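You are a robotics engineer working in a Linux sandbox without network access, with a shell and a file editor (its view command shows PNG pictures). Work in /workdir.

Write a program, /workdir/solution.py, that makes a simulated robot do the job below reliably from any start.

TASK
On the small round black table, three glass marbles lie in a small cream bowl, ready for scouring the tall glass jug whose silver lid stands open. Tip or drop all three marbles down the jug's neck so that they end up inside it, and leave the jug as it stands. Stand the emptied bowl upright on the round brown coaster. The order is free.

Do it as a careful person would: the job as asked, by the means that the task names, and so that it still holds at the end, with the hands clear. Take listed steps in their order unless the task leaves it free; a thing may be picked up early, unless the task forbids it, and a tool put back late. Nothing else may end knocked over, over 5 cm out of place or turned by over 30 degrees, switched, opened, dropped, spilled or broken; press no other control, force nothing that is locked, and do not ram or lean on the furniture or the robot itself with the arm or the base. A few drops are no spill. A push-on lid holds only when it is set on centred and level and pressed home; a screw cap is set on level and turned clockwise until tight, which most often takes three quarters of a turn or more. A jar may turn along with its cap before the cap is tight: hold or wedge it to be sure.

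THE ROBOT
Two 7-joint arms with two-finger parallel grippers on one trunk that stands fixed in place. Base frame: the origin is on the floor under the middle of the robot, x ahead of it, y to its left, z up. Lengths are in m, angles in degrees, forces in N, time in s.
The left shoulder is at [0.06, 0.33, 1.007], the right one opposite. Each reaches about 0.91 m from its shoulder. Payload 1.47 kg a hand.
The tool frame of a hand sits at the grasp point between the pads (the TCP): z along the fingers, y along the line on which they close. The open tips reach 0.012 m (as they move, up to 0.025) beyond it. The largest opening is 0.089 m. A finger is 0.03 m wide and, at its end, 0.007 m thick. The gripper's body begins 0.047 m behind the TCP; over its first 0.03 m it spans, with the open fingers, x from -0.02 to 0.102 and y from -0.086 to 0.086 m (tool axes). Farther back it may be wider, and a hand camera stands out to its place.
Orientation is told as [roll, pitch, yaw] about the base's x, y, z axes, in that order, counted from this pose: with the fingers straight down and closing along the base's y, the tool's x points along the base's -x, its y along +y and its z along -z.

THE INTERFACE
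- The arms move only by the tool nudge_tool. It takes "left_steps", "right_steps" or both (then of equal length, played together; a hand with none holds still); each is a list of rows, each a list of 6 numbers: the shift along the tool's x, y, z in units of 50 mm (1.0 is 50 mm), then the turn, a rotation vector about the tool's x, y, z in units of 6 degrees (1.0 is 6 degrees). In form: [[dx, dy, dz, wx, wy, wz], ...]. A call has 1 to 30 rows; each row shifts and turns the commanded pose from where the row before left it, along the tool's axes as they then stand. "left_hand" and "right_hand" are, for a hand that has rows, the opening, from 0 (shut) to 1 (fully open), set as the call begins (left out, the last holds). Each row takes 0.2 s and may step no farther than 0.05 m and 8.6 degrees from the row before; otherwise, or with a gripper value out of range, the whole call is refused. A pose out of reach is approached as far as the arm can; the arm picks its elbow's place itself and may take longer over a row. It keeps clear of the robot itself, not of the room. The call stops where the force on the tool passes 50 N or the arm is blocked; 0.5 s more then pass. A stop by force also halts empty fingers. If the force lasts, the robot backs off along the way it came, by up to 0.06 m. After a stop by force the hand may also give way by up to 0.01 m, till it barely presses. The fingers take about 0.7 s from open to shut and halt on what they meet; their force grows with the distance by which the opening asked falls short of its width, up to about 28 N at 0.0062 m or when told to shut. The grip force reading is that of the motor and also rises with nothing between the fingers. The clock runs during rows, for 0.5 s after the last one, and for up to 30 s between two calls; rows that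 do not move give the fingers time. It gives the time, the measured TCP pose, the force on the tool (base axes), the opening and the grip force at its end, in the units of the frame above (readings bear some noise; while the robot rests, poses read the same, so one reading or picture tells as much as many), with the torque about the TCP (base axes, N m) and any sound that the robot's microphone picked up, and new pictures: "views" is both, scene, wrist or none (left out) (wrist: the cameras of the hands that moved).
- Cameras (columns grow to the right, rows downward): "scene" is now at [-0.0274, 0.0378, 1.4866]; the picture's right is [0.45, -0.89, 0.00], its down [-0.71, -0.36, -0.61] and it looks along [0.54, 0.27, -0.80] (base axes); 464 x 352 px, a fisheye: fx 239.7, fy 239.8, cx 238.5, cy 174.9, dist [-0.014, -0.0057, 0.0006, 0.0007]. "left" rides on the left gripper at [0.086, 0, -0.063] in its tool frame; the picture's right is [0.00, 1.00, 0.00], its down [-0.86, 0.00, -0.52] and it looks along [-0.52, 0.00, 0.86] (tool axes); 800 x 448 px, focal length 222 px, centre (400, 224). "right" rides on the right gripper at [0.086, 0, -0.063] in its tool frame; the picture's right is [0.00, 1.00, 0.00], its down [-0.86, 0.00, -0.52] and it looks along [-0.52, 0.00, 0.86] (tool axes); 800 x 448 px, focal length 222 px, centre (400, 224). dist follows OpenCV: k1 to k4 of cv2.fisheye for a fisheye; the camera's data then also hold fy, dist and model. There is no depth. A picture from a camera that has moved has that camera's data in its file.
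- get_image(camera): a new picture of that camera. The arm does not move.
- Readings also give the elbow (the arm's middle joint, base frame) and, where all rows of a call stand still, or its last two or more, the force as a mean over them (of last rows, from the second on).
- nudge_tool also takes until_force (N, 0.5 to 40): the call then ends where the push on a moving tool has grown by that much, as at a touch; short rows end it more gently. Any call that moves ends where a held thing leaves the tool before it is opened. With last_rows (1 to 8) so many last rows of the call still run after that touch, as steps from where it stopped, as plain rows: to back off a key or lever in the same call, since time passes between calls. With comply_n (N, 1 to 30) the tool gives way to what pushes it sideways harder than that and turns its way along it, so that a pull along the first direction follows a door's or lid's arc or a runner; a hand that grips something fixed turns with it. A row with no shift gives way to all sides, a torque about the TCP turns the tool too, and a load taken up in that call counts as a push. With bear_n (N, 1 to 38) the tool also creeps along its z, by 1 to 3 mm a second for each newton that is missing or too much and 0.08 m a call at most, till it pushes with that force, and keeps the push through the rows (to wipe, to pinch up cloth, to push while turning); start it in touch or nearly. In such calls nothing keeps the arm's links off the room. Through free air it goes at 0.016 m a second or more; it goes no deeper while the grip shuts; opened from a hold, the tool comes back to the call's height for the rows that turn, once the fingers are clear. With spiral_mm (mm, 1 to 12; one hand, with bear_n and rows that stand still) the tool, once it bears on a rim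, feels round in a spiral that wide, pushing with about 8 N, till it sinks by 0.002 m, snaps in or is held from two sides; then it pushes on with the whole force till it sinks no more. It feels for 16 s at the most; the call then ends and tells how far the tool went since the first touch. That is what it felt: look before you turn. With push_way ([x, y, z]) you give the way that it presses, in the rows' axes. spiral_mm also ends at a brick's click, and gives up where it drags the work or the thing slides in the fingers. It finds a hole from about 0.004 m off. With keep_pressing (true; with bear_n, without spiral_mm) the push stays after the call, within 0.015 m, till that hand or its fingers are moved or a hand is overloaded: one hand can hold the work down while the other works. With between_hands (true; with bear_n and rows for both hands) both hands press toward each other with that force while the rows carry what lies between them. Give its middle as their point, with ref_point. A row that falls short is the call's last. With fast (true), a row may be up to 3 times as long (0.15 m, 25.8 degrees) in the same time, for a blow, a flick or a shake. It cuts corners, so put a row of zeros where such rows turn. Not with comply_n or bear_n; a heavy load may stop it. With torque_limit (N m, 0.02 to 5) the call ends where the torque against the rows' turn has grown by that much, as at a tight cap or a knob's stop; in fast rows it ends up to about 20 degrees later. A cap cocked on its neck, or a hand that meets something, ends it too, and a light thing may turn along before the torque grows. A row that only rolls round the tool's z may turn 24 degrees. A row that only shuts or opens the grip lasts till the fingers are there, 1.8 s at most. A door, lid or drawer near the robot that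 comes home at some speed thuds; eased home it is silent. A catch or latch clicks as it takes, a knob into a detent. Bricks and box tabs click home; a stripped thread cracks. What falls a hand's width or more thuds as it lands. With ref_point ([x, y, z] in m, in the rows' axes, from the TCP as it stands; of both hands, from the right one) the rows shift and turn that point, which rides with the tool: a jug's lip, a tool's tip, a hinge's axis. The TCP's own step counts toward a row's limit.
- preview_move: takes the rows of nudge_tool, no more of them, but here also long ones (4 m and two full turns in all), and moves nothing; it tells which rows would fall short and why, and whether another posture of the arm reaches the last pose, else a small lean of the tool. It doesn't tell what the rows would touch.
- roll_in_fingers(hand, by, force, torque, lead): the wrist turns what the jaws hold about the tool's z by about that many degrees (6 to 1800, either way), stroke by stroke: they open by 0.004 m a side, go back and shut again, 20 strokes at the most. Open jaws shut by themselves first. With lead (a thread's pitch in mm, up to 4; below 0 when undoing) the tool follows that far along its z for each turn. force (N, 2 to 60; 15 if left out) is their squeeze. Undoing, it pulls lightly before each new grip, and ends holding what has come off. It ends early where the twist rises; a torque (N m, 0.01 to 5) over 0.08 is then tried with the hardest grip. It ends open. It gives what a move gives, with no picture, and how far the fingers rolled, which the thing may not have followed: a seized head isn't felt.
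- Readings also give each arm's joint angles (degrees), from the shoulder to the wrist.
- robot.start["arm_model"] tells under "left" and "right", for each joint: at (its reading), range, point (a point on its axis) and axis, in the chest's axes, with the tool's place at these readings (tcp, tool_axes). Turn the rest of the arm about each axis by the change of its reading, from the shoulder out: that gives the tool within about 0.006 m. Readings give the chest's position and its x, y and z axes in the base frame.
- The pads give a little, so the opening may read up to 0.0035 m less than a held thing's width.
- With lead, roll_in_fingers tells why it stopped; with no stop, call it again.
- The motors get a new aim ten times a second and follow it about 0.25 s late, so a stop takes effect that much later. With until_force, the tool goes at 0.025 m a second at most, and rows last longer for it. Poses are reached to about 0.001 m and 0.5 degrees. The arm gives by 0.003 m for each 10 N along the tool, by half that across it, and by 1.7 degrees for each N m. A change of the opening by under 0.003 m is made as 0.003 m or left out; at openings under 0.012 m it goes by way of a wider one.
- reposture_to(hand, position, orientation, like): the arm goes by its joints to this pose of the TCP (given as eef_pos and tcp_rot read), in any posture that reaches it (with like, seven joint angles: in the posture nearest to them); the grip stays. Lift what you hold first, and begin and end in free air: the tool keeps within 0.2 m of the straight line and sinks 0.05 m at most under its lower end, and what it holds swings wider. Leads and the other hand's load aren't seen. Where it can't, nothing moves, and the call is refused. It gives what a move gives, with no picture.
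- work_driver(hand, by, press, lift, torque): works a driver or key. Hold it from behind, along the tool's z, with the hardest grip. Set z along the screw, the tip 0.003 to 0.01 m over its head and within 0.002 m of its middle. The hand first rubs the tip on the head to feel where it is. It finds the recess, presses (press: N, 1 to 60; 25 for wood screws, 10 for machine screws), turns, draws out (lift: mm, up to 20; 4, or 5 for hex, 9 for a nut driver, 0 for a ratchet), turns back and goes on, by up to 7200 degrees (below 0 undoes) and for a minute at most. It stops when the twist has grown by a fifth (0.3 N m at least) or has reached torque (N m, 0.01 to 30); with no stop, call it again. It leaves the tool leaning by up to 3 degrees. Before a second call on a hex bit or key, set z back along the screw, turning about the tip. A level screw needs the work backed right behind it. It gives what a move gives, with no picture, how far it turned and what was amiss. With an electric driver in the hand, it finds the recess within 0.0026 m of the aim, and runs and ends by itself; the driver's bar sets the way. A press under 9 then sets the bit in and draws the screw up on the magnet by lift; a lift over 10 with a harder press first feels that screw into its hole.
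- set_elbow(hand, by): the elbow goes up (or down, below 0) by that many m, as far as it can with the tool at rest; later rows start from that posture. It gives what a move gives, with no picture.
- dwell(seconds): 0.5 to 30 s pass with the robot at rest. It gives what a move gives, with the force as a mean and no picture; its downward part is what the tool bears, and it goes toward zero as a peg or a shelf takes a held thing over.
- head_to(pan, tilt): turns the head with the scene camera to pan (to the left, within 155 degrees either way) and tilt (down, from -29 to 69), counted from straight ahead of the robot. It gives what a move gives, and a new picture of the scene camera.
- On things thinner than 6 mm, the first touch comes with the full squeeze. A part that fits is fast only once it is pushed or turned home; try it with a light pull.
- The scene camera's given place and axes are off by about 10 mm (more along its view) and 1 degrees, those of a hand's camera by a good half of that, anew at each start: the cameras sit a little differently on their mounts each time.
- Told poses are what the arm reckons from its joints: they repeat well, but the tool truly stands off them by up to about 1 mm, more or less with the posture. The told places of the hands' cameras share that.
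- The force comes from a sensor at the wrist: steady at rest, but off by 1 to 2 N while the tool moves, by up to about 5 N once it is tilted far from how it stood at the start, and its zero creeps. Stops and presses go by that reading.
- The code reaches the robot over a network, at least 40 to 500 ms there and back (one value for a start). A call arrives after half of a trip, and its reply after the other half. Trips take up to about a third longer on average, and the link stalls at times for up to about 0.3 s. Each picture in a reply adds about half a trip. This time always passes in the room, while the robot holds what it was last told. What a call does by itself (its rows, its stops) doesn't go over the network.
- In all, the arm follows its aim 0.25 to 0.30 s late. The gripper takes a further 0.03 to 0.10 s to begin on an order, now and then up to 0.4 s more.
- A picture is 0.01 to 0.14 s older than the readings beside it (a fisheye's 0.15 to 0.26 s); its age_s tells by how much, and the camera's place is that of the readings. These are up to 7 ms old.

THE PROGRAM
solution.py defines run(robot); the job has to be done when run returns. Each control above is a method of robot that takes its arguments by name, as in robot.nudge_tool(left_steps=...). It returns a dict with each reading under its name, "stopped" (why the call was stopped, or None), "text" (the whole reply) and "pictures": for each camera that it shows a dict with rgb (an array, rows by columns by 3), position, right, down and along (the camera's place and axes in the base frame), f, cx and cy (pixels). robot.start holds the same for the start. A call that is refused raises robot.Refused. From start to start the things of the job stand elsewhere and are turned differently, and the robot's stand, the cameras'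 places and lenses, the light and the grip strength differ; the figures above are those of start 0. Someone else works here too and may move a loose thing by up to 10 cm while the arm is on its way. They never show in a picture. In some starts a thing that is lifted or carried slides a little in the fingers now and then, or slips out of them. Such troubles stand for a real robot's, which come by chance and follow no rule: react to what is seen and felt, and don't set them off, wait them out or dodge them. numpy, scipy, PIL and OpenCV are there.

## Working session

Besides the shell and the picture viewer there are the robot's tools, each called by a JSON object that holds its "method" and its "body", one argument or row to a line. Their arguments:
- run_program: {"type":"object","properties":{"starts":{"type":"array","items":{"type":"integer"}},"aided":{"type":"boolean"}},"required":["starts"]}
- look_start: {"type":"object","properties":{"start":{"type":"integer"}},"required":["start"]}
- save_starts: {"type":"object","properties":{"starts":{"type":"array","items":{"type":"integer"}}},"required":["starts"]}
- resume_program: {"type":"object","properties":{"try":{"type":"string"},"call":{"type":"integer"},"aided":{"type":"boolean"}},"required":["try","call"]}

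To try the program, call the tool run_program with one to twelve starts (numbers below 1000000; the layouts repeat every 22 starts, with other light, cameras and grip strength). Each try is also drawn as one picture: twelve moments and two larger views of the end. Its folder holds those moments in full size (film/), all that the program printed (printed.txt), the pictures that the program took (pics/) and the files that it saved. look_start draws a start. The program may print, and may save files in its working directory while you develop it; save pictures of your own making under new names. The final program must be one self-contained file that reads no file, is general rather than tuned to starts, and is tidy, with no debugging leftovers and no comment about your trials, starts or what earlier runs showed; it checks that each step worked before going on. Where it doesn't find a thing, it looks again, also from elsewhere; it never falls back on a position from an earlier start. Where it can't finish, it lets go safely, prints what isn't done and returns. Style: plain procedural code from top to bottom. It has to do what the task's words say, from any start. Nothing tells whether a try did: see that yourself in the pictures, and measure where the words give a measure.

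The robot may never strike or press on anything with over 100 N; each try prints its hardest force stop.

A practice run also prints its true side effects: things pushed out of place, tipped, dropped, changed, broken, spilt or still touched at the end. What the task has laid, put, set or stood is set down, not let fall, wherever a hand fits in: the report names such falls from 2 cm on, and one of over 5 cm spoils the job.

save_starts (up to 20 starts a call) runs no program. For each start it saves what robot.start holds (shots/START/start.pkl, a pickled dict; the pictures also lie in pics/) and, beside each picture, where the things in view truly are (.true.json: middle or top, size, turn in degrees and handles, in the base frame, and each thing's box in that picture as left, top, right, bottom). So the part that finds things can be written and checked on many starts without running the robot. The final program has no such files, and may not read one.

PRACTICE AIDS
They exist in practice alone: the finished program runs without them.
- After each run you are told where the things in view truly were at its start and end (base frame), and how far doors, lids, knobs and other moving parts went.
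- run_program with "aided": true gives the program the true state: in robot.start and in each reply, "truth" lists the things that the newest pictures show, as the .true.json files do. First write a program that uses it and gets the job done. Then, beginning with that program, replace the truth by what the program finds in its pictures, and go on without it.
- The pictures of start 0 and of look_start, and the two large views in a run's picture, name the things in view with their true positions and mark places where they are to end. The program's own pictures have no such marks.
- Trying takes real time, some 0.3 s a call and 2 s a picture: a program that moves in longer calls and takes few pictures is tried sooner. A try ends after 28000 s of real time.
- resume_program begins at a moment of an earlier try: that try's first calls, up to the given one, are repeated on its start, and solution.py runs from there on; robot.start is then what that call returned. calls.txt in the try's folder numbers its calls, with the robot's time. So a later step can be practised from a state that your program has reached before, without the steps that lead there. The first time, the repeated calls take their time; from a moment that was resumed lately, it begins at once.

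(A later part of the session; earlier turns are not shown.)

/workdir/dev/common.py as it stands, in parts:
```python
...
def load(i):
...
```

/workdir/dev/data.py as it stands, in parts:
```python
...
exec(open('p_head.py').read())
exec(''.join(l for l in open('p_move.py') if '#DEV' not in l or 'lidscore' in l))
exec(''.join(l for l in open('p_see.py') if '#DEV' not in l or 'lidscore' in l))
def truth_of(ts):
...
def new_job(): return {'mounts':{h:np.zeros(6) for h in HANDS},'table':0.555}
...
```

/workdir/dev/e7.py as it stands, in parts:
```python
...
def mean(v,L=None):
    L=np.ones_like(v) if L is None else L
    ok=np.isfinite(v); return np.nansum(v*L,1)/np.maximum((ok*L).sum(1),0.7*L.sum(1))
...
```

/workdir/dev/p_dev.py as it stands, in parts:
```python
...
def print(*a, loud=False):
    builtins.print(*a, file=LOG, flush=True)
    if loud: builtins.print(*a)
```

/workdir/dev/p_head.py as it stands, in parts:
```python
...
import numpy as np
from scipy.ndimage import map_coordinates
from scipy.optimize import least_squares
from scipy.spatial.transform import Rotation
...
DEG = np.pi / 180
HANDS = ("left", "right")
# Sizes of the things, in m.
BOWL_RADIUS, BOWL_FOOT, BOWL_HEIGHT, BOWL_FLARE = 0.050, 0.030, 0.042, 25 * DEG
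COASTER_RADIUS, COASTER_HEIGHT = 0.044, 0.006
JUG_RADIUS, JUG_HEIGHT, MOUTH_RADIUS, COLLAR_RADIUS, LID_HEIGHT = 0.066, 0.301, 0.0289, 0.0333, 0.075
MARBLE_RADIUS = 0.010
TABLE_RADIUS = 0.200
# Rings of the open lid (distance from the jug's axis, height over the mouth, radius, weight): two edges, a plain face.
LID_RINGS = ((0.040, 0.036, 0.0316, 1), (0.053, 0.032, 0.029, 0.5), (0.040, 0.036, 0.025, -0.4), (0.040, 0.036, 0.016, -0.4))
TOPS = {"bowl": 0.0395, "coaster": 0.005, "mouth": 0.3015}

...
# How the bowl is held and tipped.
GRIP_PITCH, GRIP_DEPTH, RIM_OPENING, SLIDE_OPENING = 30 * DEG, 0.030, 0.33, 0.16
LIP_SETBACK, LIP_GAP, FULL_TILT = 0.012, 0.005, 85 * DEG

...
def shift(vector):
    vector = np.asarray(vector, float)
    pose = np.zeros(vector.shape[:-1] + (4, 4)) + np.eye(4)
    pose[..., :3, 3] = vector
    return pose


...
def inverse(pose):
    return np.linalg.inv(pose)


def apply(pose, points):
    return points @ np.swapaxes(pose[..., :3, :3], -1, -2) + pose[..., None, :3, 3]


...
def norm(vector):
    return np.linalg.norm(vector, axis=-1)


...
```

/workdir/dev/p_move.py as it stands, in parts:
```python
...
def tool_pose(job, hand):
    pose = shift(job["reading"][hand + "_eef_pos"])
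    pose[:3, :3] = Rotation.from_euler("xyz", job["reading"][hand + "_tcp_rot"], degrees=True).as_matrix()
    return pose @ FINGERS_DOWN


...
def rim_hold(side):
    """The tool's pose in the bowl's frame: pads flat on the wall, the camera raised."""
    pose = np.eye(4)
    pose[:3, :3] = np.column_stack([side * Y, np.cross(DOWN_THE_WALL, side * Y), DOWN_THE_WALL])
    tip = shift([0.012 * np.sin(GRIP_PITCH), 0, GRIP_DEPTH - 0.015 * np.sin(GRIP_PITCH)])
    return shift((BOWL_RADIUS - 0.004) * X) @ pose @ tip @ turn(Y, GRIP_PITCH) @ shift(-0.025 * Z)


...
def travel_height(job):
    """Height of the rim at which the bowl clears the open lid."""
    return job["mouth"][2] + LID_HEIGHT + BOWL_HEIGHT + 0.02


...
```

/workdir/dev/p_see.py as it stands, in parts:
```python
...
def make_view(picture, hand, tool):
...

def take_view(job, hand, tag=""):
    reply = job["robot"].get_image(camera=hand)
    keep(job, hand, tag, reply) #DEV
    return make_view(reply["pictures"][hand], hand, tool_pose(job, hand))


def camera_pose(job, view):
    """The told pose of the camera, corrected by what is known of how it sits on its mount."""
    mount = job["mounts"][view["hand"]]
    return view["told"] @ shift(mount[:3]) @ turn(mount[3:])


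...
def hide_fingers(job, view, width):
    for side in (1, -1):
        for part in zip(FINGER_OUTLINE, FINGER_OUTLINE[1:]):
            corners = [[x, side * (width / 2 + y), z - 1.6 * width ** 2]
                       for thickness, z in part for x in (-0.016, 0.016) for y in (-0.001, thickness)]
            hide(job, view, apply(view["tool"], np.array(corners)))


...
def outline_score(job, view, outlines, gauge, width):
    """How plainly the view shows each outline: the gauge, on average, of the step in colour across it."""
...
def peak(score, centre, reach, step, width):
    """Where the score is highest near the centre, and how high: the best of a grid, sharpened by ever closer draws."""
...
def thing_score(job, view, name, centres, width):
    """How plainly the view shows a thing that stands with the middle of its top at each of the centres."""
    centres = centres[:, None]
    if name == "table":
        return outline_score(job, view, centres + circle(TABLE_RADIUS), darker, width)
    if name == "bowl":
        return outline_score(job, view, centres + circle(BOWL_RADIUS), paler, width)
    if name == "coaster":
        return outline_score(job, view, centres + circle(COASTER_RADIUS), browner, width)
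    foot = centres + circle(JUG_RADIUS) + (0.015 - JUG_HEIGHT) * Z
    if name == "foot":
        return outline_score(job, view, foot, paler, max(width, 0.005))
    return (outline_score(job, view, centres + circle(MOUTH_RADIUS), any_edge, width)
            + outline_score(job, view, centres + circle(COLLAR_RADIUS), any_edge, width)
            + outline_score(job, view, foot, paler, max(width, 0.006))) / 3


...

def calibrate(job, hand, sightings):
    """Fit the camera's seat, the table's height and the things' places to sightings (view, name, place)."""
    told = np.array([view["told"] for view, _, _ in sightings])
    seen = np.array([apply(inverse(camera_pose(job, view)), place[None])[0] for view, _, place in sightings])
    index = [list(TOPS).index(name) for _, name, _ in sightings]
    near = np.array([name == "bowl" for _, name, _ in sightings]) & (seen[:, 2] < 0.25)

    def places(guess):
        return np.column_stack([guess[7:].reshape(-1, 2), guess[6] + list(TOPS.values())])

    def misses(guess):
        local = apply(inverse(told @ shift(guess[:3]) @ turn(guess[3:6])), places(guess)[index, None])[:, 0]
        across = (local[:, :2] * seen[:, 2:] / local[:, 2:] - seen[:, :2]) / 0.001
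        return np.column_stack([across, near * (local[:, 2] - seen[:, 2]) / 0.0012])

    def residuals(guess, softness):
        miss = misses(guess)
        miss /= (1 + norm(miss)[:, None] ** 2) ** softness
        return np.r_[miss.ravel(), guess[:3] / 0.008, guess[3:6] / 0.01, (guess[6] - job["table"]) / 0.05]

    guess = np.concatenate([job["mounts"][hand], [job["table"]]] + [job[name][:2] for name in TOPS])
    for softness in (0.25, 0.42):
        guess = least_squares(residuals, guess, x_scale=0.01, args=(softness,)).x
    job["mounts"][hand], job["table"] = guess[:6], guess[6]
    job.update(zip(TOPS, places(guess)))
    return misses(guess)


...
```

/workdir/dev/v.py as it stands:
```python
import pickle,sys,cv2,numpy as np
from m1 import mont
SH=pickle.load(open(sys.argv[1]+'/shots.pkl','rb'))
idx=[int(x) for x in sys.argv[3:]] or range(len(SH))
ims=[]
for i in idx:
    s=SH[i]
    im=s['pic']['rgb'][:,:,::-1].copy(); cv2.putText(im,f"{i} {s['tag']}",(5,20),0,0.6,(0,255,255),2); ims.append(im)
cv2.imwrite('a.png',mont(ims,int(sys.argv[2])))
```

View /workdir/start0/pics/000_scene.png

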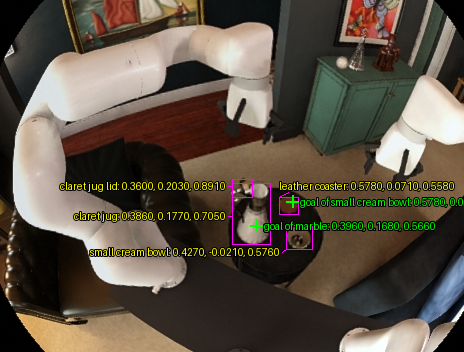

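```bash
cd /workdir/dev; cat e1.py e2.py e11.py common.py m1.py summ.py; ls /workdir/runs/007_start25; cat /workdir/runs/007_start25/log.txt | head -70; nproc; free -g
```

```text
from data import *
import json
for i in range(40):
    s,_=load(i); T={}
    for c in ['scene','left','right']: T.update(truth_of(json.load(open(f'/workdir/shots/{i}/pics/000_{c}.true.json'))['things']))
    job=new_job(); job['reading']=s
    V=[make_view(s['pictures'][h],h,tool_pose(job,h)) for h in HANDS]
    t=time.time()
    c,v=locate(job,V,'table',np.array([0.55,0,0.6]),[0.35,0.5,0.2],0.02)
    out=f'{i:2d} table {np.round(c,3)} {v:.2f} {time.time()-t:.1f}s'
    for n,key,h in (('bowl','bowl',.04),('coaster','coaster',.005),('foot','mouth',.3)):
        p,v=locate(job,V,n,c+h*Z,[0.2,0.2,0.05],0.01)
        out+=f' | {n} {np.round((p-T[key])*1000).astype(int)} {v:.2f}'
    print(out,f'{time.time()-t:.1f}s',np.round([s[h+"_eef_pos"][2] for h in HANDS],2),flush=True)
from data import *
M=pickle.load(open('mounts.pkl','rb')); M2={}
for d in runs('007'):
    SH=shots(d); T=truth_of(SH[0]['truth']); T.update(truth_of(SH[2]['truth'])); hand=SH[0]['hand']
    job=new_job(); V=[make_view(s['pic'],hand,s['tool']) for s in SH if s['tag']=='survey']
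    t=time.time()
    def sc(c,w): return np.mean([thing_score(job,v,'table',c,w) for v in V],0)
    c,v=peak(sc,np.array([0.5,0,0.6]),[0.2,0.2,0.1],[0.02]*3,0.016)
    job['table']=c[2]-0.019+float(sys.argv[1])
    print(d[-2:],end='')
    for reach,rise in ((0.18,0),(0.02,0.025),(0.004,0)):
        S=[];out=''
        for n in TOPS:
            out+=' '+n; ps=[]
            for view in V:
                p,v=locate(job,[view],n,job.get(n,np.r_[c[:2],job['table']+TOPS[n]]),reach,rise); p2=p; out+=' %.2f'%v
                if reach>0.1 and norm((p-T[n])[:2])>0.03: out+='!'
                if v>0.2: S.append((view,n,p)); ps.append(p)
            job[n]=np.median(ps,0)
        r=calibrate(job,hand,S); k=len(S)
        
        m=job['mounts'][hand]-M[d]
        if reach<0.01: print('   dmount',(m[:3]*1000).round(1),(m[3:]/DEG).round(2),'table %.1f'%((job['table']-.555)*1000),*[f'{n} {((job[n]-T[n])[:2]*1000).round(1)}' for n in TOPS],'res',np.median(norm(r)).round(2),(norm(r)>4).sum(),k,'%.1fs'%(time.time()-t),flush=True)
    s=[s for s in SH if s['tag']=='pre'][0]; view=make_view(s['pic'],hand,s['tool']); p,v=locate(job,[view],'bowl',job['bowl'],0.1); e=p-job['bowl']
    r=calibrate(job,hand,S+[(view,'bowl',p)]); m=job['mounts'][hand]-M[d]
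    print('     dmount',(m[:3]*1000).round(1),(m[3:]/DEG).round(2),'table %.1f'%((job['table']-.555)*1000),*[f'{n} {((job[n]-T[n])[:2]*1000).round(1)}' for n in TOPS],'pre %.2f'%v,(e*1000).round(1),r[-1].round(1))
    M2[d]=job['mounts'][hand]
pickle.dump(M2,open('mounts2.pkl','wb'))
from data import *
M=pickle.load(open('mounts.pkl','rb')); M.update(pickle.load(open('mounts2.pkl','rb'))); R={}; rng=np.random.default_rng(1)
for d in runs('007')+runs('006')+runs('005')[::2]:
    SH=shots(d); hand=SH[0]['hand']; job=new_job(); job['mounts'][hand]=M[d]; T={}
    s=[s for s in SH if s['tag']=='lifted'][0]; T=truth_of(s['truth'])
    side=1 if (inverse(s['tool'])@np.r_[T['bowlc'],1])[1]*inverse(rim_hold(1))[1,3]>0 else -1; hold=rim_hold(side); last=np.zeros(5)
    for s in SH:
        T.update(truth_of(s['truth'])); tag=s['tag']
        if tag=='survey': continue
        view=make_view(s['pic'],hand,s['tool']); hide_fingers(job,view,s['width'])
        if tag in ('lifted','top','above','overjug','tilt45','tilt85','back','highcoaster','overcoaster'):
            last,v=locate_slide(job,view,hold,last); B=s['tool']@inverse(slid(hold,last))
            R.setdefault(('hold',tag),[]).append([v,norm(apply(B,np.array([[0,0,-0.0185]]))[0]-T['bowlc'])*1000,marble_score(job,view,B)])
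            hide(job,view,apply(B,np.r_[circle(BOWL_RADIUS+0.002),circle(BOWL_FOOT)-0.04*Z]))
        for n in {'high':['mouth','bowl'],'pre':['bowl'],'above':['mouth'],'overjug':['mouth'],'tilt45':['mouth'],'highcoaster':['coaster'],'overcoaster':['coaster'],'off':['bowl'],'end':['bowl']}.get(tag,[]):
            p,v=locate(job,[view],n,T[n],0.012); pw,vw=locate(job,[view],n,T[n],0.11)
            f=max(locate(job,[view],n,T[n]+r*heading(rng.uniform(0,7)),0.008)[1] for r in (0.035,0.06,0.09))
            R.setdefault((n,tag),[]).append([v,norm((p-T[n])[:2])*1000,f,norm(pw-p)>0.004,vw*(norm(pw-p)>0.004)])
for k,v in sorted(R.items()):
    v=np.array(v); print(k,len(v),'score',np.percentile(v[:,0],[0,10,50]).round(2),'err',np.percentile(v[:,1],[50,90,100]).round(1),'marble/false',np.percentile(v[:,2],[0,50,90,100]).round(2),*(['wide wrong',v[:,3].sum(),v[:,4].max().round(2)] if v.shape[1]>3 else []))
import pickle, json, numpy as np, glob
def load(i):
    s=pickle.load(open(f'/workdir/shots/{i}/start.pkl','rb'))
    T={}
    for c in ['scene','left','right']:
        j=json.load(open(f'/workdir/shots/{i}/pics/000_{c}.true.json'))
        for t in j['things']:
            n=t['name']
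            if n=='marble':
                T.setdefault('marbles',[])
                if t['centre'] not in T['marbles']: T['marbles'].append(t['centre'])
            else: T[n]=t
    return s,T
from common import *
import cv2,sys
def mont(ims,cols):
    h=max(i.shape[0] for i in ims); w=max(i.shape[1] for i in ims)
    rows=(len(ims)+cols-1)//cols
    M=np.zeros((rows*h,cols*w,3),np.uint8)
    for k,i in enumerate(ims):
        M[k//cols*h:k//cols*h+i.shape[0],k%cols*w:k%cols*w+i.shape[1]]=i
    return M
if __name__=='__main__':
    ims=[]
    for i in range(0,8):
        s,T=load(i)
        for c in ['left','right']:
            im=s['pictures'][c]['rgb'][0:250,200:700][:,:,::-1].copy()
            cv2.putText(im,f'{i}{c}',(5,20),0,0.6,(0,255,255),2)
            ims.append(im)
    cv2.imwrite('/workdir/dev/a.png',mont(ims,4))
    s,T=load(0)
    a=cv2.resize(s['pictures']['left']['rgb'][30:230,240:440][:,:,::-1],None,fx=4,fy=4,interpolation=cv2.INTER_CUBIC)
    b=cv2.resize(s['pictures']['right']['rgb'][20:220,400:800][:,:,::-1],None,fx=3,fy=3,interpolation=cv2.INTER_CUBIC)
    cv2.imwrite('b.png',np.hstack([a[:600+200],np.vstack([b,np.zeros((200,1200,3),np.uint8)])]))
import pickle,sys,glob,numpy as np,re
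exec(open('p_head.py').read())
for d in sorted(glob.glob(f'../runs/{sys.argv[1]}_start*'),key=lambda s:int(s.split('start')[1])):
    SH=pickle.load(open(d+'/shots.pkl','rb')); out=d.split('_')[-1]+' '+SH[0]['hand'][0]
    ref=None
    for s in SH:
        T={t['name']:t for t in s['truth']}
        b=T['small cream bowl']; loc=(inverse(s['tool'])@np.r_[b['centre'],1])[:3]
        if s['tag']=='lifted': ref=loc
        if ref is not None and s['tag'] not in('off','end'): out+=' | %s %s t%d w%.1f'%(s['tag'][:6],np.round((loc-ref)*1000).astype(int).tolist(),b['tilt'],s['width']*1000)
    j=T['claret jug']; ax=np.array(j['centre'])-0.0135*heading(j['yaw']*DEG)
    ms=[t['centre'] for t in SH[-1]['truth'] if t['name']=='marble']
    print(out.replace(', ',','),'IN',sum(norm((np.array(m)-ax)[:2])<0.06 and m[2]>0.57 for m in ms),len(ms), re.findall('heard: (.*)',open(d+'/log.txt').read()))
calls.txt
film
film.png
log.txt
pics
printed.txt
shots.pkl
solution.py
  truth bowl [ 0.437 -0.091  0.597] [0] mouth [0.461 0.107 0.855] coaster [ 0.533 -0.03   0.561] marbles [[0.447, -0.102, 0.57], [0.442, -0.076, 0.57], [0.421, -0.095, 0.57]]
right {'cost': 25.0, 'side': 57.0, 'grasp': 310.0, 'toward': 3.0, 'lip': 101.0, 'long_way': 0.0, 'pour_swing': -48.0, 'setting': 300.0, 'set_swing': 38.0}
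   t7.6 l at [0.33  0.55  1.146] err [ 0.1  0.1 -0.4] 0.3deg F [0.0, -0.5, -0.2] w 0.0890 q [-38, -23, -1, 110, 0, 93, 141] 
   t9.0 r at [ 0.412 -0.004  1.044] err [-0.3  0.5 -0.6] 0.4deg F [0.2, 0.1, 0.2] w 0.0890 q [45, 0, -2, 104, 0, 76, -137] 
survey
  truth bowl [ 0.437 -0.091  0.597] [0] mouth [0.461 0.107 0.855] coaster [ 0.533 -0.03   0.561] marbles [[0.447, -0.102, 0.57], [0.442, -0.076, 0.57], [0.421, -0.095, 0.57]]
   t11.1 r at [ 0.572 -0.058  1.045] err [ 0.3  0.5 -0.1] 0.2deg F [1.6, 1.3, -2.4] w 0.0890 q [5, 38, 10, 61, 37, 103, -74] 
survey
  truth bowl [ 0.437 -0.091  0.597] [0] mouth [0.461 0.107 0.855] coaster [ 0.533 -0.03   0.561] marbles [[0.447, -0.102, 0.57], [0.442, -0.076, 0.57], [0.421, -0.095, 0.57]]
   t13.8 r at [ 0.44  -0.108  1.045] err [-0.6 -0.3 -0.2] 0.1deg F [0.5, 3.2, -1.7] w 0.0890 q [32, -33, -4, 153, 42, 20, -16] 
survey
  truth bowl [ 0.437 -0.091  0.597] [0] mouth [0.461 0.107 0.855] coaster [ 0.533 -0.03   0.561] marbles [[0.447, -0.102, 0.57], [0.442, -0.076, 0.57], [0.421, -0.095, 0.57]]
   t16.1 r at [0.39  0.097 1.045] err [0.2 0.2 0.4] 0.1deg F [0.0, 0.7, 0.5] w 0.0890 q [58, 4, 4, 105, -30, 65, -6] 
survey
  truth bowl [ 0.437 -0.091  0.597] [0] mouth [0.461 0.107 0.855] coaster [ 0.533 -0.03   0.561] marbles [[0.447, -0.102, 0.57], [0.442, -0.076, 0.57], [0.421, -0.095, 0.57]]
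   t20.1 r at [0.369 0.013 1.045] err [-0.   0.1  0.1] 0.2deg F [0.3, 0.8, 1.6] w 0.0890 q [61, -2, 9, 115, -47, 81, 154] 
survey
  truth bowl [ 0.437 -0.091  0.597] [0] mouth [0.461 0.107 0.855] coaster [ 0.533 -0.03   0.561] marbles [[0.447, -0.102, 0.57], [0.442, -0.076, 0.57], [0.421, -0.095, 0.57]]
   t24.9 r at [ 0.478 -0.149  1.046] err [ 0.2  0.5 -0. ] 0.3deg F [-0.1, 2.4, -1.4] w 0.0890 q [9, -17, 0, 130, 42, 58, -44] 
high
  truth bowl [ 0.437 -0.091  0.597] [0] mouth [0.461 0.107 0.855] coaster [ 0.533 -0.03   0.561] marbles [[0.447, -0.102, 0.57], [0.442, -0.076, 0.57], [0.421, -0.095, 0.57]]
   t28.0 r at [ 0.479 -0.149  0.65 ] err [ 1.5  0.4 -0.1] 0.4deg F [0.3, 2.5, -1.6] w 0.0288 q [10, 39, 4, 128, 100, 32, -116] 
pre
  truth bowl [ 0.437 -0.091  0.597] [0] mouth [0.461 0.107 0.855] coaster [ 0.533 -0.03   0.561] marbles [[0.447, -0.102, 0.57], [0.442, -0.076, 0.57], [0.421, -0.095, 0.57]]
   t30.7 r at [ 0.465 -0.133  0.605] err [1.  0.1 0.1] 0.3deg F [0.6, 2.6, -1.7] w 0.0288 q [12, 47, 4, 124, 108, 32, -125] 
   t32.2 r at [ 0.465 -0.133  0.606] err [ 1.1 -0.   0.2] 0.3deg F [0.3, 2.6, -1.6] w 0.0141 q [12, 47, 4, 124, 108, 32, -125] 
   t34.0 r at [ 0.462 -0.13   0.596] err [ 0.9  0.2 -0. ] 0.4deg F [0.1, 2.4, -1.7] w 0.0141 q [12, 48, 5, 123, 110, 32, -126] 
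depth short by 1.0 [0.1, 2.4, -1.7]
at
  truth bowl [ 0.437 -0.091  0.597] [0] mouth [0.461 0.107 0.855] coaster [ 0.533 -0.03   0.561] marbles [[0.447, -0.102, 0.57], [0.442, -0.076, 0.57], [0.421, -0.095, 0.57]]
   t35.7 r at [ 0.463 -0.13   0.597] err [1.5 0.2 0.6] 0.2deg F [0.8, 2.9, -0.4] w 0.0083 q [12, 48, 5, 123, 110, 32, -126] 
   t36.7 r at [ 0.463 -0.13   0.627] err [1.3 0.2 0.5] 0.4deg F [0.1, 2.3, -3.3] w 0.0083 q [12, 43, 5, 127, 107, 31, -122] 
lifted
  truth bowl [ 0.437 -0.092  0.627] [1] mouth [0.461 0.107 0.855] coaster [ 0.533 -0.03   0.561] marbles [[0.441, -0.097, 0.6], [0.436, -0.071, 0.599], [0.416, -0.089, 0.599]]
   t39.7 r at [ 0.461 -0.13   0.991] err [-0.6 -0.4 -0.1] 0.4deg F [0.3, 2.5, -3.4] w 0.0080 q [10, -16, 4, 138, 48, 49, -50] 
   t42.9 r at [0.424 0.153 0.991] err [-1.  -0.3 -0.3] 0.4deg F [-0.5, 2.6, -1.4] w 0.0080 q [-56, -18, 109, 121, -5, 20, 77] 
overjug
  truth bowl [0.436 0.199 0.99 ] [2] mouth [0.461 0.107 0.855] coaster [ 0.533 -0.03   0.561] marbles [[0.417, 0.19, 0.963], [0.437, 0.219, 0.963], [0.419, 0.21, 0.962]]
   t44.2 r at [0.386 0.059 0.99 ] err [-0.8  0.1 -1.3] 0.3deg F [-0.1, 2.5, -1.8] w 0.0080 q [-2, -20, 54, 142, -2, 16, 72] 
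   t47.2 r at [0.404 0.06  0.921] err [-0.8 -0.7 -0.2] 0.4deg F [0.4, 1.0, -2.6] w 0.0080 q [-14, 19, 60, 115, 1, 52, 65] 
tilt45
  truth bowl [0.398 0.103 0.915] [43] mouth [0.461 0.107 0.855] coaster [ 0.533 -0.03   0.561] marbles [[0.395, 0.104, 0.889], [0.409, 0.103, 0.876], [0.402, 0.121, 0.881]]
   t53.9 r at [0.445 0.061 0.924] err [-0.3 -1.3 -0.5] 0.1deg F [1.9, 0.0, -3.1] w 0.0080 q [3, 56, 49, 65, 5, 99, 72] 
   TEXT heard: thud, thud, thud, thud
tilt85
  truth bowl [0.422 0.104 0.928] [83] mouth [0.461 0.107 0.855] coaster [ 0.533 -0.03   0.561] marbles [[0.448, 0.06, 0.573], [0.433, 0.078, 0.575], [0.489, 0.122, 0.573]]
   t58.0 r at [0.386 0.058 0.991] err [-0.8 -1.3 -0.2] 0.3deg F [-0.2, 2.3, -1.5] w 0.0077 q [3, -19, 49, 141, -7, 16, 75] 
   t61.8 r at [ 0.551 -0.074  0.852] err [ 0.7 -0.7 -0.1] 0.3deg F [0.0, 2.1, -2.4] w 0.0077 q [30, 15, -7, 126, 74, 28, -64] 
highcoaster
  truth bowl [ 0.535 -0.029  0.85 ] [4] mouth [0.461 0.107 0.855] coaster [ 0.533 -0.03   0.561] marbles [[0.448, 0.06, 0.573], [0.433, 0.078, 0.573], [0.489, 0.122, 0.573]]
   t63.8 r at [ 0.551 -0.073  0.672] err [ 0.6 -0.5  0.1] 0.3deg F [-0.1, 2.3, -2.8] w 0.0077 q [27, 43, -4, 114, 106, 28, -98] 
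overcoaster
  truth bowl [ 0.535 -0.029  0.67 ] [4] mouth [0.461 0.107 0.855] coaster [ 0.533 -0.03   0.561] marbles [[0.448, 0.06, 0.573], [0.433, 0.078, 0.573], [0.489, 0.122, 0.573]]
   t64.9 r at [ 0.552 -0.073  0.628] err [ 1.8 -0.6  0.4] 0.2deg F [0.2, 2.2, -2.4] w 0.0077 q [27, 50, -4, 110, 111, 29, -104] 
   t68.0 r at [ 0.551 -0.074  0.607] err [ 0.6 -0.7 12.6] 0.2deg F [0.7, 2.3, -1.3] w 0.0077 q [27, 54, -4, 108, 113, 30, -106] stopped in row 12 (right hand): the force on the tool changed by as much as was asked; the commanded pose now lies on the row's line, as far along as the tool got
   t69.6 r at [ 0.551 -0.074  0.607] err [-0.1  0.   0. ] 0.0deg F [-0.2, 2.4, -1.6] w 0.0288 q [27, 54, -4, 108, 113, 30, -106] 
   t70.7 r at [ 0.563 -0.095  0.657] err [-0.1  0.   0.3] 0.2deg F [0.1, 2.3, -1.3] w 0.0288 q [25, 45, -5, 112, 104, 30, -99] 
off
  truth bowl [ 0.536 -0.028  0.603] [0] mouth [0.461 0.107 0.855] coaster [ 0.533 -0.03   0.561] marbles [[0.448, 0.06, 0.573], [0.433, 0.078, 0.573], [0.489, 0.122, 0.573]]
   t73.9 r at [ 0.563 -0.094  1.045] err [-0.2  0.7 -0.2] 0.2deg F [0.2, 2.0, -1.4] w 0.0288 q [29, -2, -12, 117, 40, 46, -31] 
end
  truth bowl [ 0.536 -0.028  0.603] [0] mouth [0.461 0.107 0.855] coaster [ 0.533 -0.03   0.561] marbles [[0.448, 0.06, 0.573], [0.433, 0.078, 0.573], [0.489, 0.122, 0.573]]
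2
               total        used        free      shared  buff/cache   available
Mem:               3           0           3           0           0           3
Swap:              0           0           0
```

```bash
cd /workdir/dev; python v.py ../runs/007_start25 3 0 5 6 8 9 10 11 12 13 14 15 1
```

```text
(no output)
```

View /workdir/dev/a.png

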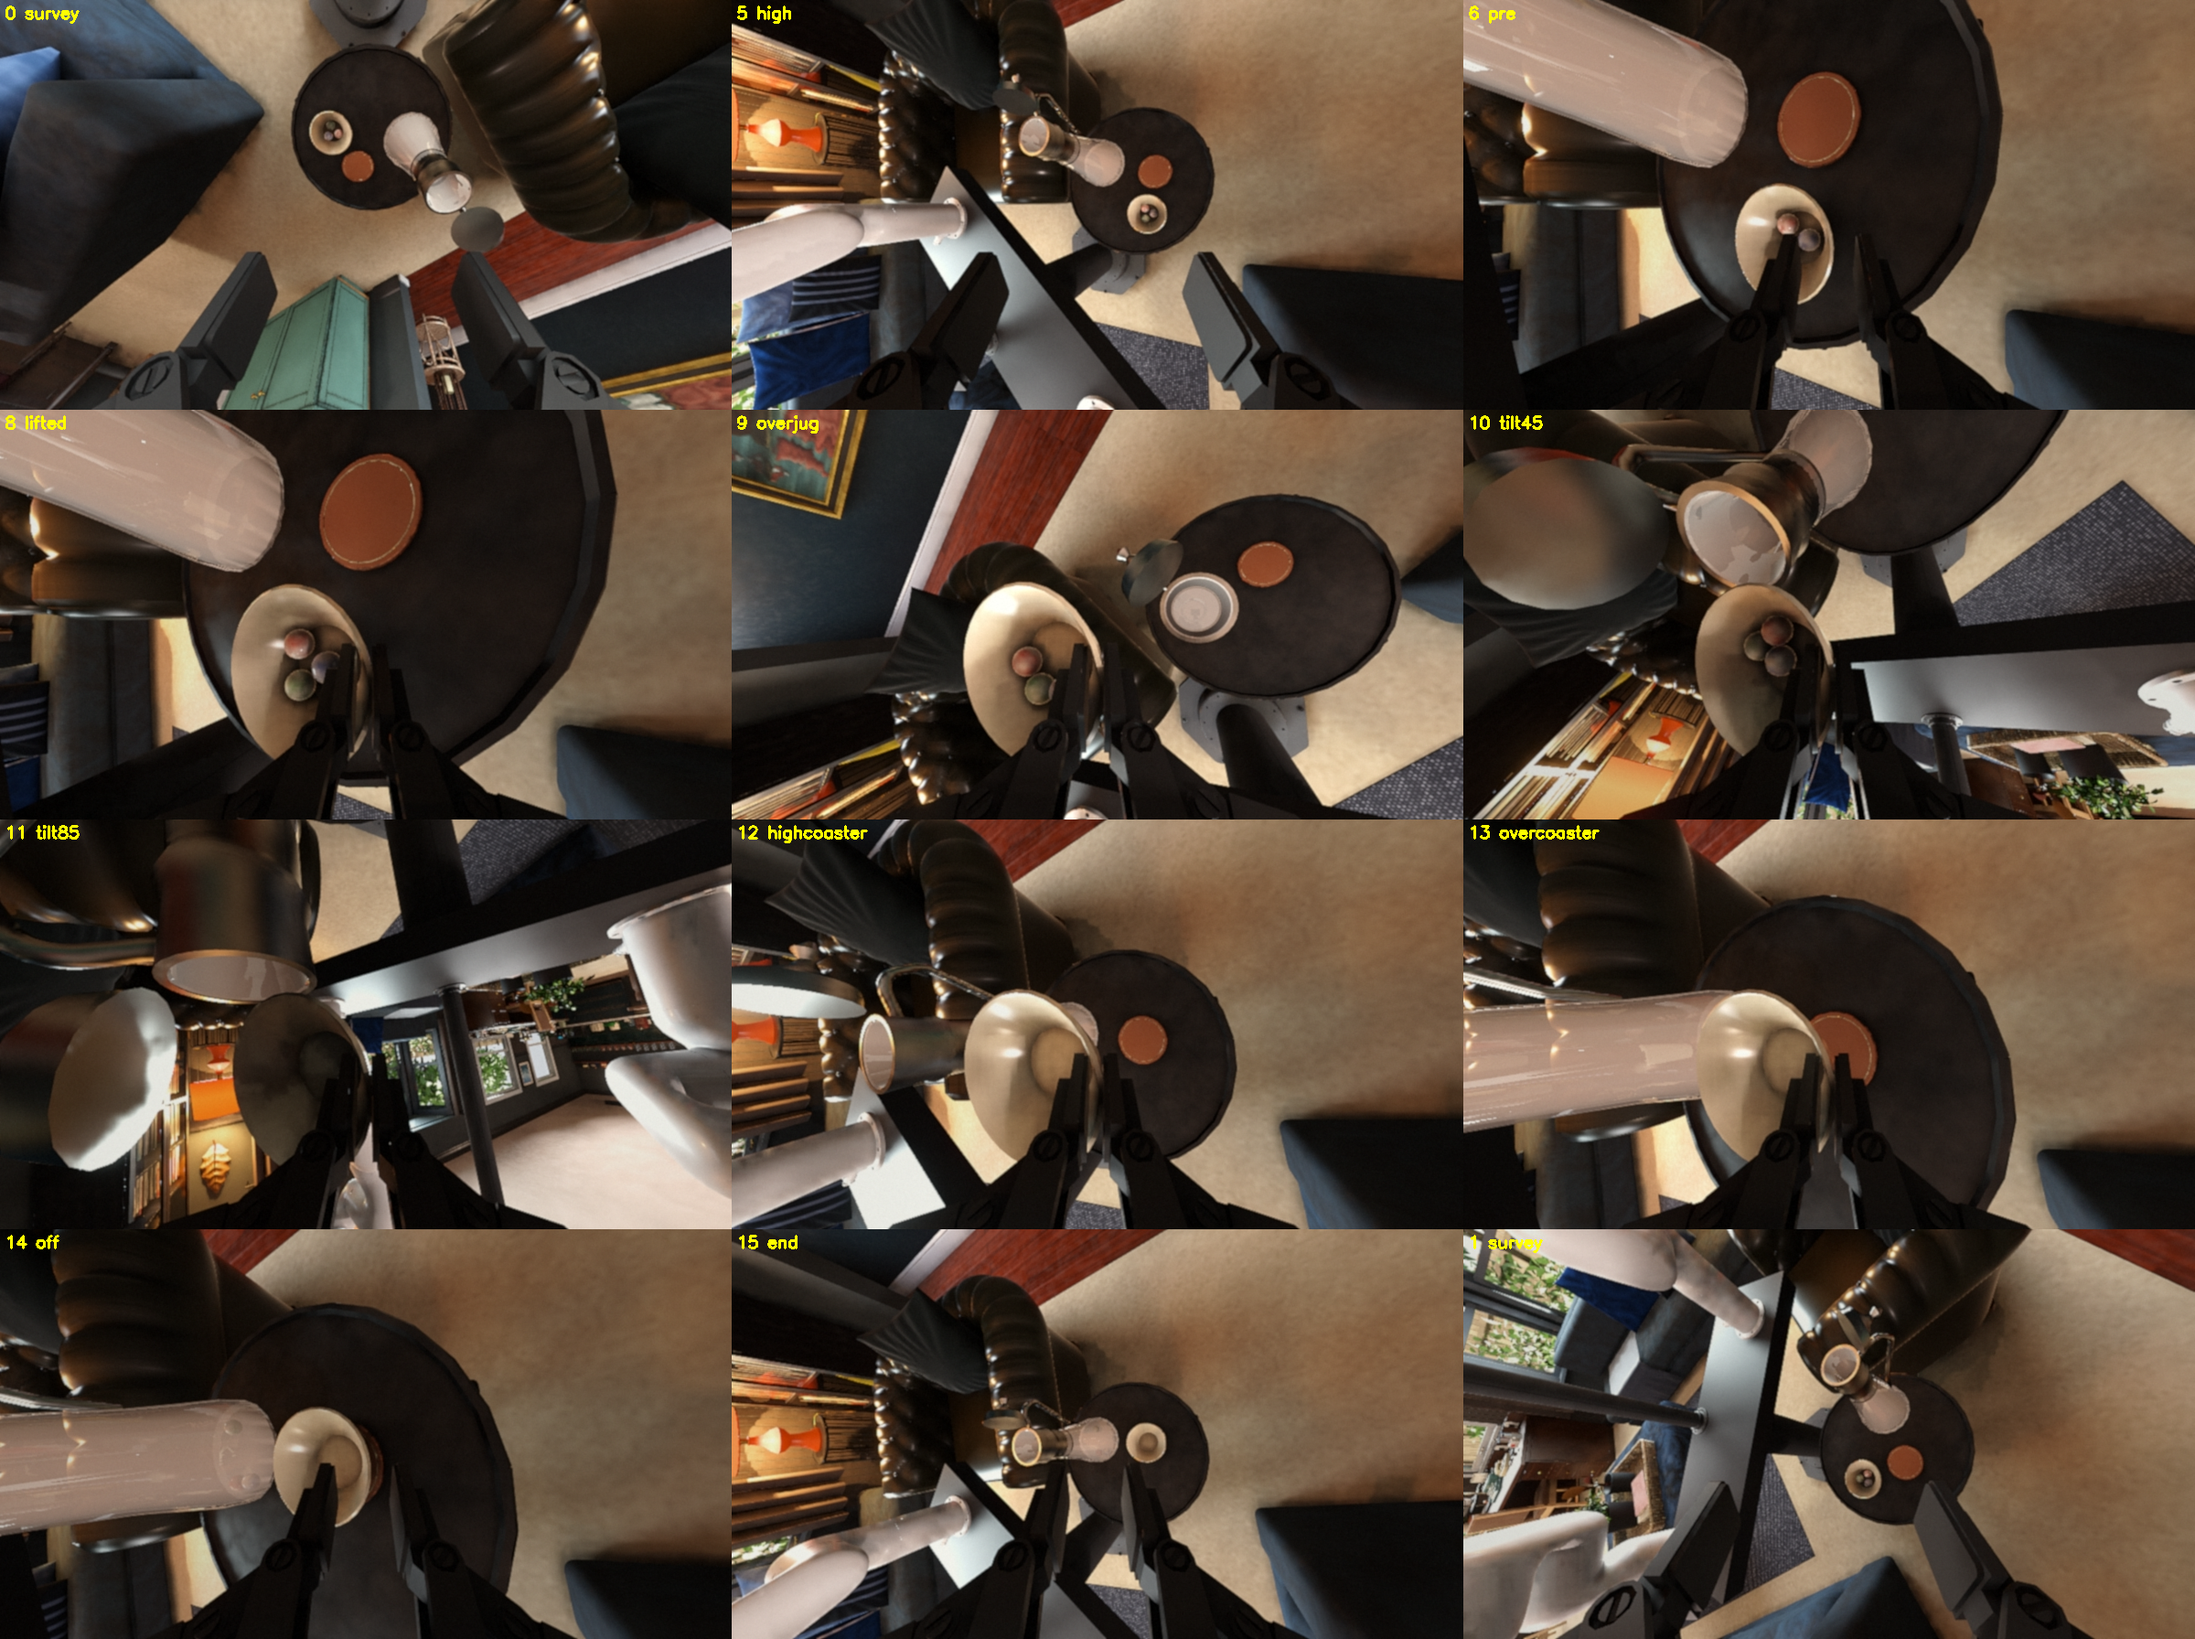

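```bash
cd /workdir/dev; mkdir -p old; cp p_*.py old/
python - <<'EOF'
import re
s=open('p_head.py').read()
s=s.replace("from scipy.ndimage import map_coordinates\n","")
s=s.replace("0.050, 0.030, 0.042, 25 * DEG","0.050, 0.030, 0.0395, 25 * DEG").replace("0.044, 0.006","0.044, 0.005").replace("0.066, 0.301, ","0.066, 0.3015, ")
s=s.replace("TABLE_RADIUS = 0.200","TABLE_RADIUS, TABLE_EDGE = 0.200, 0.019")
s=s.replace('TOPS = {"bowl": 0.0395, "coaster": 0.005, "mouth": 0.3015}','TOPS = {"bowl": BOWL_HEIGHT, "coaster": COASTER_HEIGHT, "mouth": JUG_HEIGHT}\n\n# Scores from which a thing counts as seen.\nLEAST_SCORE = {"table": 0.2, "bowl": 0.45, "coaster": 0.4, "mouth": 0.3, "held bowl": 0.3, "marble": 0.4}')
s=s.replace("30 * DEG, 0.030, 0.33, 0.16","30 * DEG, 0.027, 0.33, 0.16")
s=s.replace("LIP_SETBACK, LIP_GAP, FULL_TILT = 0.012, 0.005, 85 * DEG","LIP_SETBACK, LIP_GAP, AIMING_TILT, FULL_TILT = 0.014, 0.009, 48 * DEG, 85 * DEG")
open('p_head.py','w').write(s)
s=open('p_move.py').read()
s=s.replace("shift((BOWL_RADIUS - 0.004) * X)","shift((BOWL_RADIUS - 0.005) * X)")
s=s.replace('LID_HEIGHT + BOWL_HEIGHT + 0.02\n','LID_HEIGHT + BOWL_HEIGHT + 0.025\n')
open('p_move.py','w').write(s)
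s=open('p_see.py').read()
a=s.index('def take_view'); b=s.index('def camera_pose')
s=s[:a]+s[b:]
s=s.replace('''    if name == "foot":
        return outline_score(job, view, foot, paler, max(width, 0.005))
''','')
a=s.index('def calibrate'); b=s.index('    def places(guess)')
s=s[:a]+'''def sighting(job, view, name, place):
    """The told pose of the camera, the thing and its place in the camera's own frame."""
    return view["told"], name, apply(inverse(camera_pose(job, view)), place[None])[0]


def calibrate(job, hand, sightings):
    """Fit the camera's seat, the table's height and the things' places to the sightings; tell which of them agree."""
    told, names, seen = (np.array(column) for column in zip(*sightings))
    index = [list(TOPS).index(name) for name in names]
    near = (names == "bowl") & (seen[:, 2] < 0.25)

'''+s[b:]
s=s.replace("    return misses(guess)\n","    print('   misses', names.tolist(), norm(misses(guess)).round(1)) #DEV\n    return norm(misses(guess)) < 4\n")
open('p_see.py','w').write(s)
EOF
cat > e12.py <<'EOF'
from data import *
import json
for i in range(40):
    s,_=load(i); T={}
    for c in ['scene','left','right']: T.update(truth_of(json.load(open(f'/workdir/shots/{i}/pics/000_{c}.true.json'))['things']))
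    job=new_job(); job['reading']=s
    V=[make_view(s['pictures'][h],h,tool_pose(job,h)) for h in HANDS]
    for v in V: hide_fingers(job,v,0.089)
    t=time.time()
    def sc(c,w): return np.mean([thing_score(job,v,'table',c,w) for v in V],0)
    c,v=peak(sc,np.array([0.55,0,0.6]),[0.35,0.5,0.2],[0.02]*3,0.016)
    print(f'{i:2d} table {np.round(c,3)} {v:.2f} {time.time()-t:.1f}s',[round(float(thing_score(job,w,'table',c[None],0.005)[0]),2) for w in V],[round(float(norm((T[n]-c)[:2])),2) for n in TOPS],np.round([s[h+"_eef_pos"][2] for h in HANDS],2),flush=True)
EOF
python e12.py
```

```text
 0 table [0.442 0.081 0.58 ] 0.50 0.6s [0.8, 0.2] [0.1, 0.14, 0.1] [1.07 1.07]
 1 table [0.407 0.065 0.575] 0.43 0.5s [0.74, 0.1] [0.11, 0.12, 0.1] [1.14 1.09]
 2 table [ 0.561 -0.021  0.586] 0.42 0.5s [0.43, 0.4] [0.09, 0.11, 0.12] [1.15 1.17]
 3 table [0.45  0.011 0.581] 0.35 0.6s [0.69, 0.01] [0.1, 0.09, 0.1] [1.1 1.1]
 4 table [0.521 0.122 0.581] 0.44 0.5s [0.48, 0.37] [0.1, 0.13, 0.11] [1.16 1.15]
 5 table [0.432 0.035 0.573] 0.46 0.6s [0.76, 0.14] [0.1, 0.08, 0.11] [1.11 1.08]
 6 table [0.485 0.011 0.581] 0.53 0.5s [0.51, 0.54] [0.1, 0.13, 0.1] [1.13 1.09]
 7 table [0.462 0.007 0.564] 0.40 0.6s [0.38, 0.41] [0.1, 0.12, 0.09] [1.15 1.07]
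 8 table [0.476 0.002 0.588] 0.35 0.5s [0.59, 0.09] [0.1, 0.16, 0.08] [1.14 1.15]
 9 table [ 0.561 -0.087  0.576] 0.37 0.6s [0.35, 0.39] [0.09, 0.16, 0.1] [1.17 1.09]
10 table [ 0.479 -0.005  0.581] 0.36 0.5s [0.66, 0.04] [0.11, 0.1, 0.1] [1.15 1.15]
11 table [ 0.476 -0.054  0.57 ] 0.39 0.6s [0.07, 0.72] [0.13, 0.15, 0.04] [1.16 1.1 ]
12 table [0.497 0.019 0.582] 0.37 0.5s [0.59, 0.14] [0.11, 0.1, 0.12] [1.12 1.07]
13 table [0.487 0.056 0.586] 0.59 0.6s [0.74, 0.41] [0.1, 0.16, 0.09] [1.15 1.17]
14 table [ 0.462 -0.034  0.587] 0.49 0.5s [0.46, 0.49] [0.1, 0.09, 0.09] [1.14 1.14]
15 table [ 0.495 -0.114  0.577] 0.55 0.6s [0.63, 0.45] [0.1, 0.12, 0.12] [1.13 1.17]
16 table [0.422 0.05  0.581] 0.43 0.5s [0.79, 0.07] [0.11, 0.15, 0.08] [1.16 1.15]
17 table [ 0.487 -0.049  0.576] 0.36 0.6s [0.44, 0.27] [0.11, 0.14, 0.09] [1.08 1.16]
18 table [0.409 0.078 0.57 ] 0.29 0.5s [0.5, 0.08] [0.11, 0.14, 0.11] [1.14 1.16]
19 table [0.466 0.07  0.587] 0.33 0.6s [0.56, 0.08] [0.11, 0.12, 0.1] [1.16 1.12]
20 table [0.482 0.086 0.576] 0.50 0.5s [0.6, 0.38] [0.1, 0.12, 0.13] [1.08 1.08]
21 table [ 0.561 -0.008  0.578] 0.30 0.6s [0.24, 0.35] [0.09, 0.08, 0.12] [1.15 1.09]
22 table [0.438 0.093 0.587] 0.44 0.5s [0.79, 0.08] [0.11, 0.14, 0.09] [1.15 1.1 ]
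23 table [0.423 0.044 0.565] 0.52 0.6s [0.72, 0.3] [0.09, 0.1, 0.12] [1.09 1.09]
24 table [ 0.555 -0.011  0.579] 0.37 0.5s [0.43, 0.3] [0.1, 0.12, 0.11] [1.13 1.16]
25 table [0.462 0.008 0.581] 0.49 0.6s [0.52, 0.43] [0.1, 0.08, 0.1] [1.08 1.1 ]
26 table [0.515 0.136 0.584] 0.32 0.5s [0.57, 0.07] [0.12, 0.14, 0.09] [1.1  1.14]
27 table [0.428 0.039 0.576] 0.58 0.6s [0.65, 0.49] [0.1, 0.09, 0.1] [1.17 1.15]
28 table [0.488 0.022 0.572] 0.36 0.5s [0.58, 0.14] [0.11, 0.12, 0.1] [1.07 1.11]
29 table [0.47  0.011 0.565] 0.30 0.6s [0.28, 0.3] [0.09, 0.13, 0.09] [1.15 1.07]
30 table [ 0.493 -0.007  0.582] 0.42 0.5s [0.32, 0.51] [0.1, 0.14, 0.09] [1.08 1.08]
31 table [ 0.564 -0.08   0.579] 0.40 0.7s [0.37, 0.43] [0.1, 0.16, 0.1] [1.14 1.11]
32 table [ 0.479 -0.013  0.588] 0.38 0.5s [0.64, 0.1] [0.1, 0.1, 0.11] [1.07 1.17]
33 table [ 0.47  -0.036  0.583] 0.49 0.6s [0.28, 0.68] [0.11, 0.14, 0.05] [1.15 1.17]
34 table [0.499 0.029 0.574] 0.33 0.5s [0.48, 0.15] [0.12, 0.1, 0.11] [1.08 1.16]
35 table [0.491 0.063 0.586] 0.48 0.6s [0.68, 0.25] [0.11, 0.16, 0.08] [1.16 1.14]
36 table [ 0.47  -0.039  0.585] 0.51 0.5s [0.28, 0.72] [0.1, 0.1, 0.08] [1.07 1.13]
37 table [ 0.512 -0.112  0.576] 0.39 0.6s [0.38, 0.39] [0.1, 0.11, 0.13] [1.13 1.1 ]
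38 table [0.422 0.051 0.575] 0.44 0.5s [0.73, 0.13] [0.11, 0.15, 0.08] [1.08 1.15]
39 table [ 0.481 -0.049  0.571] 0.44 0.6s [0.6, 0.26] [0.11, 0.14, 0.09] [1.17 1.16]
```

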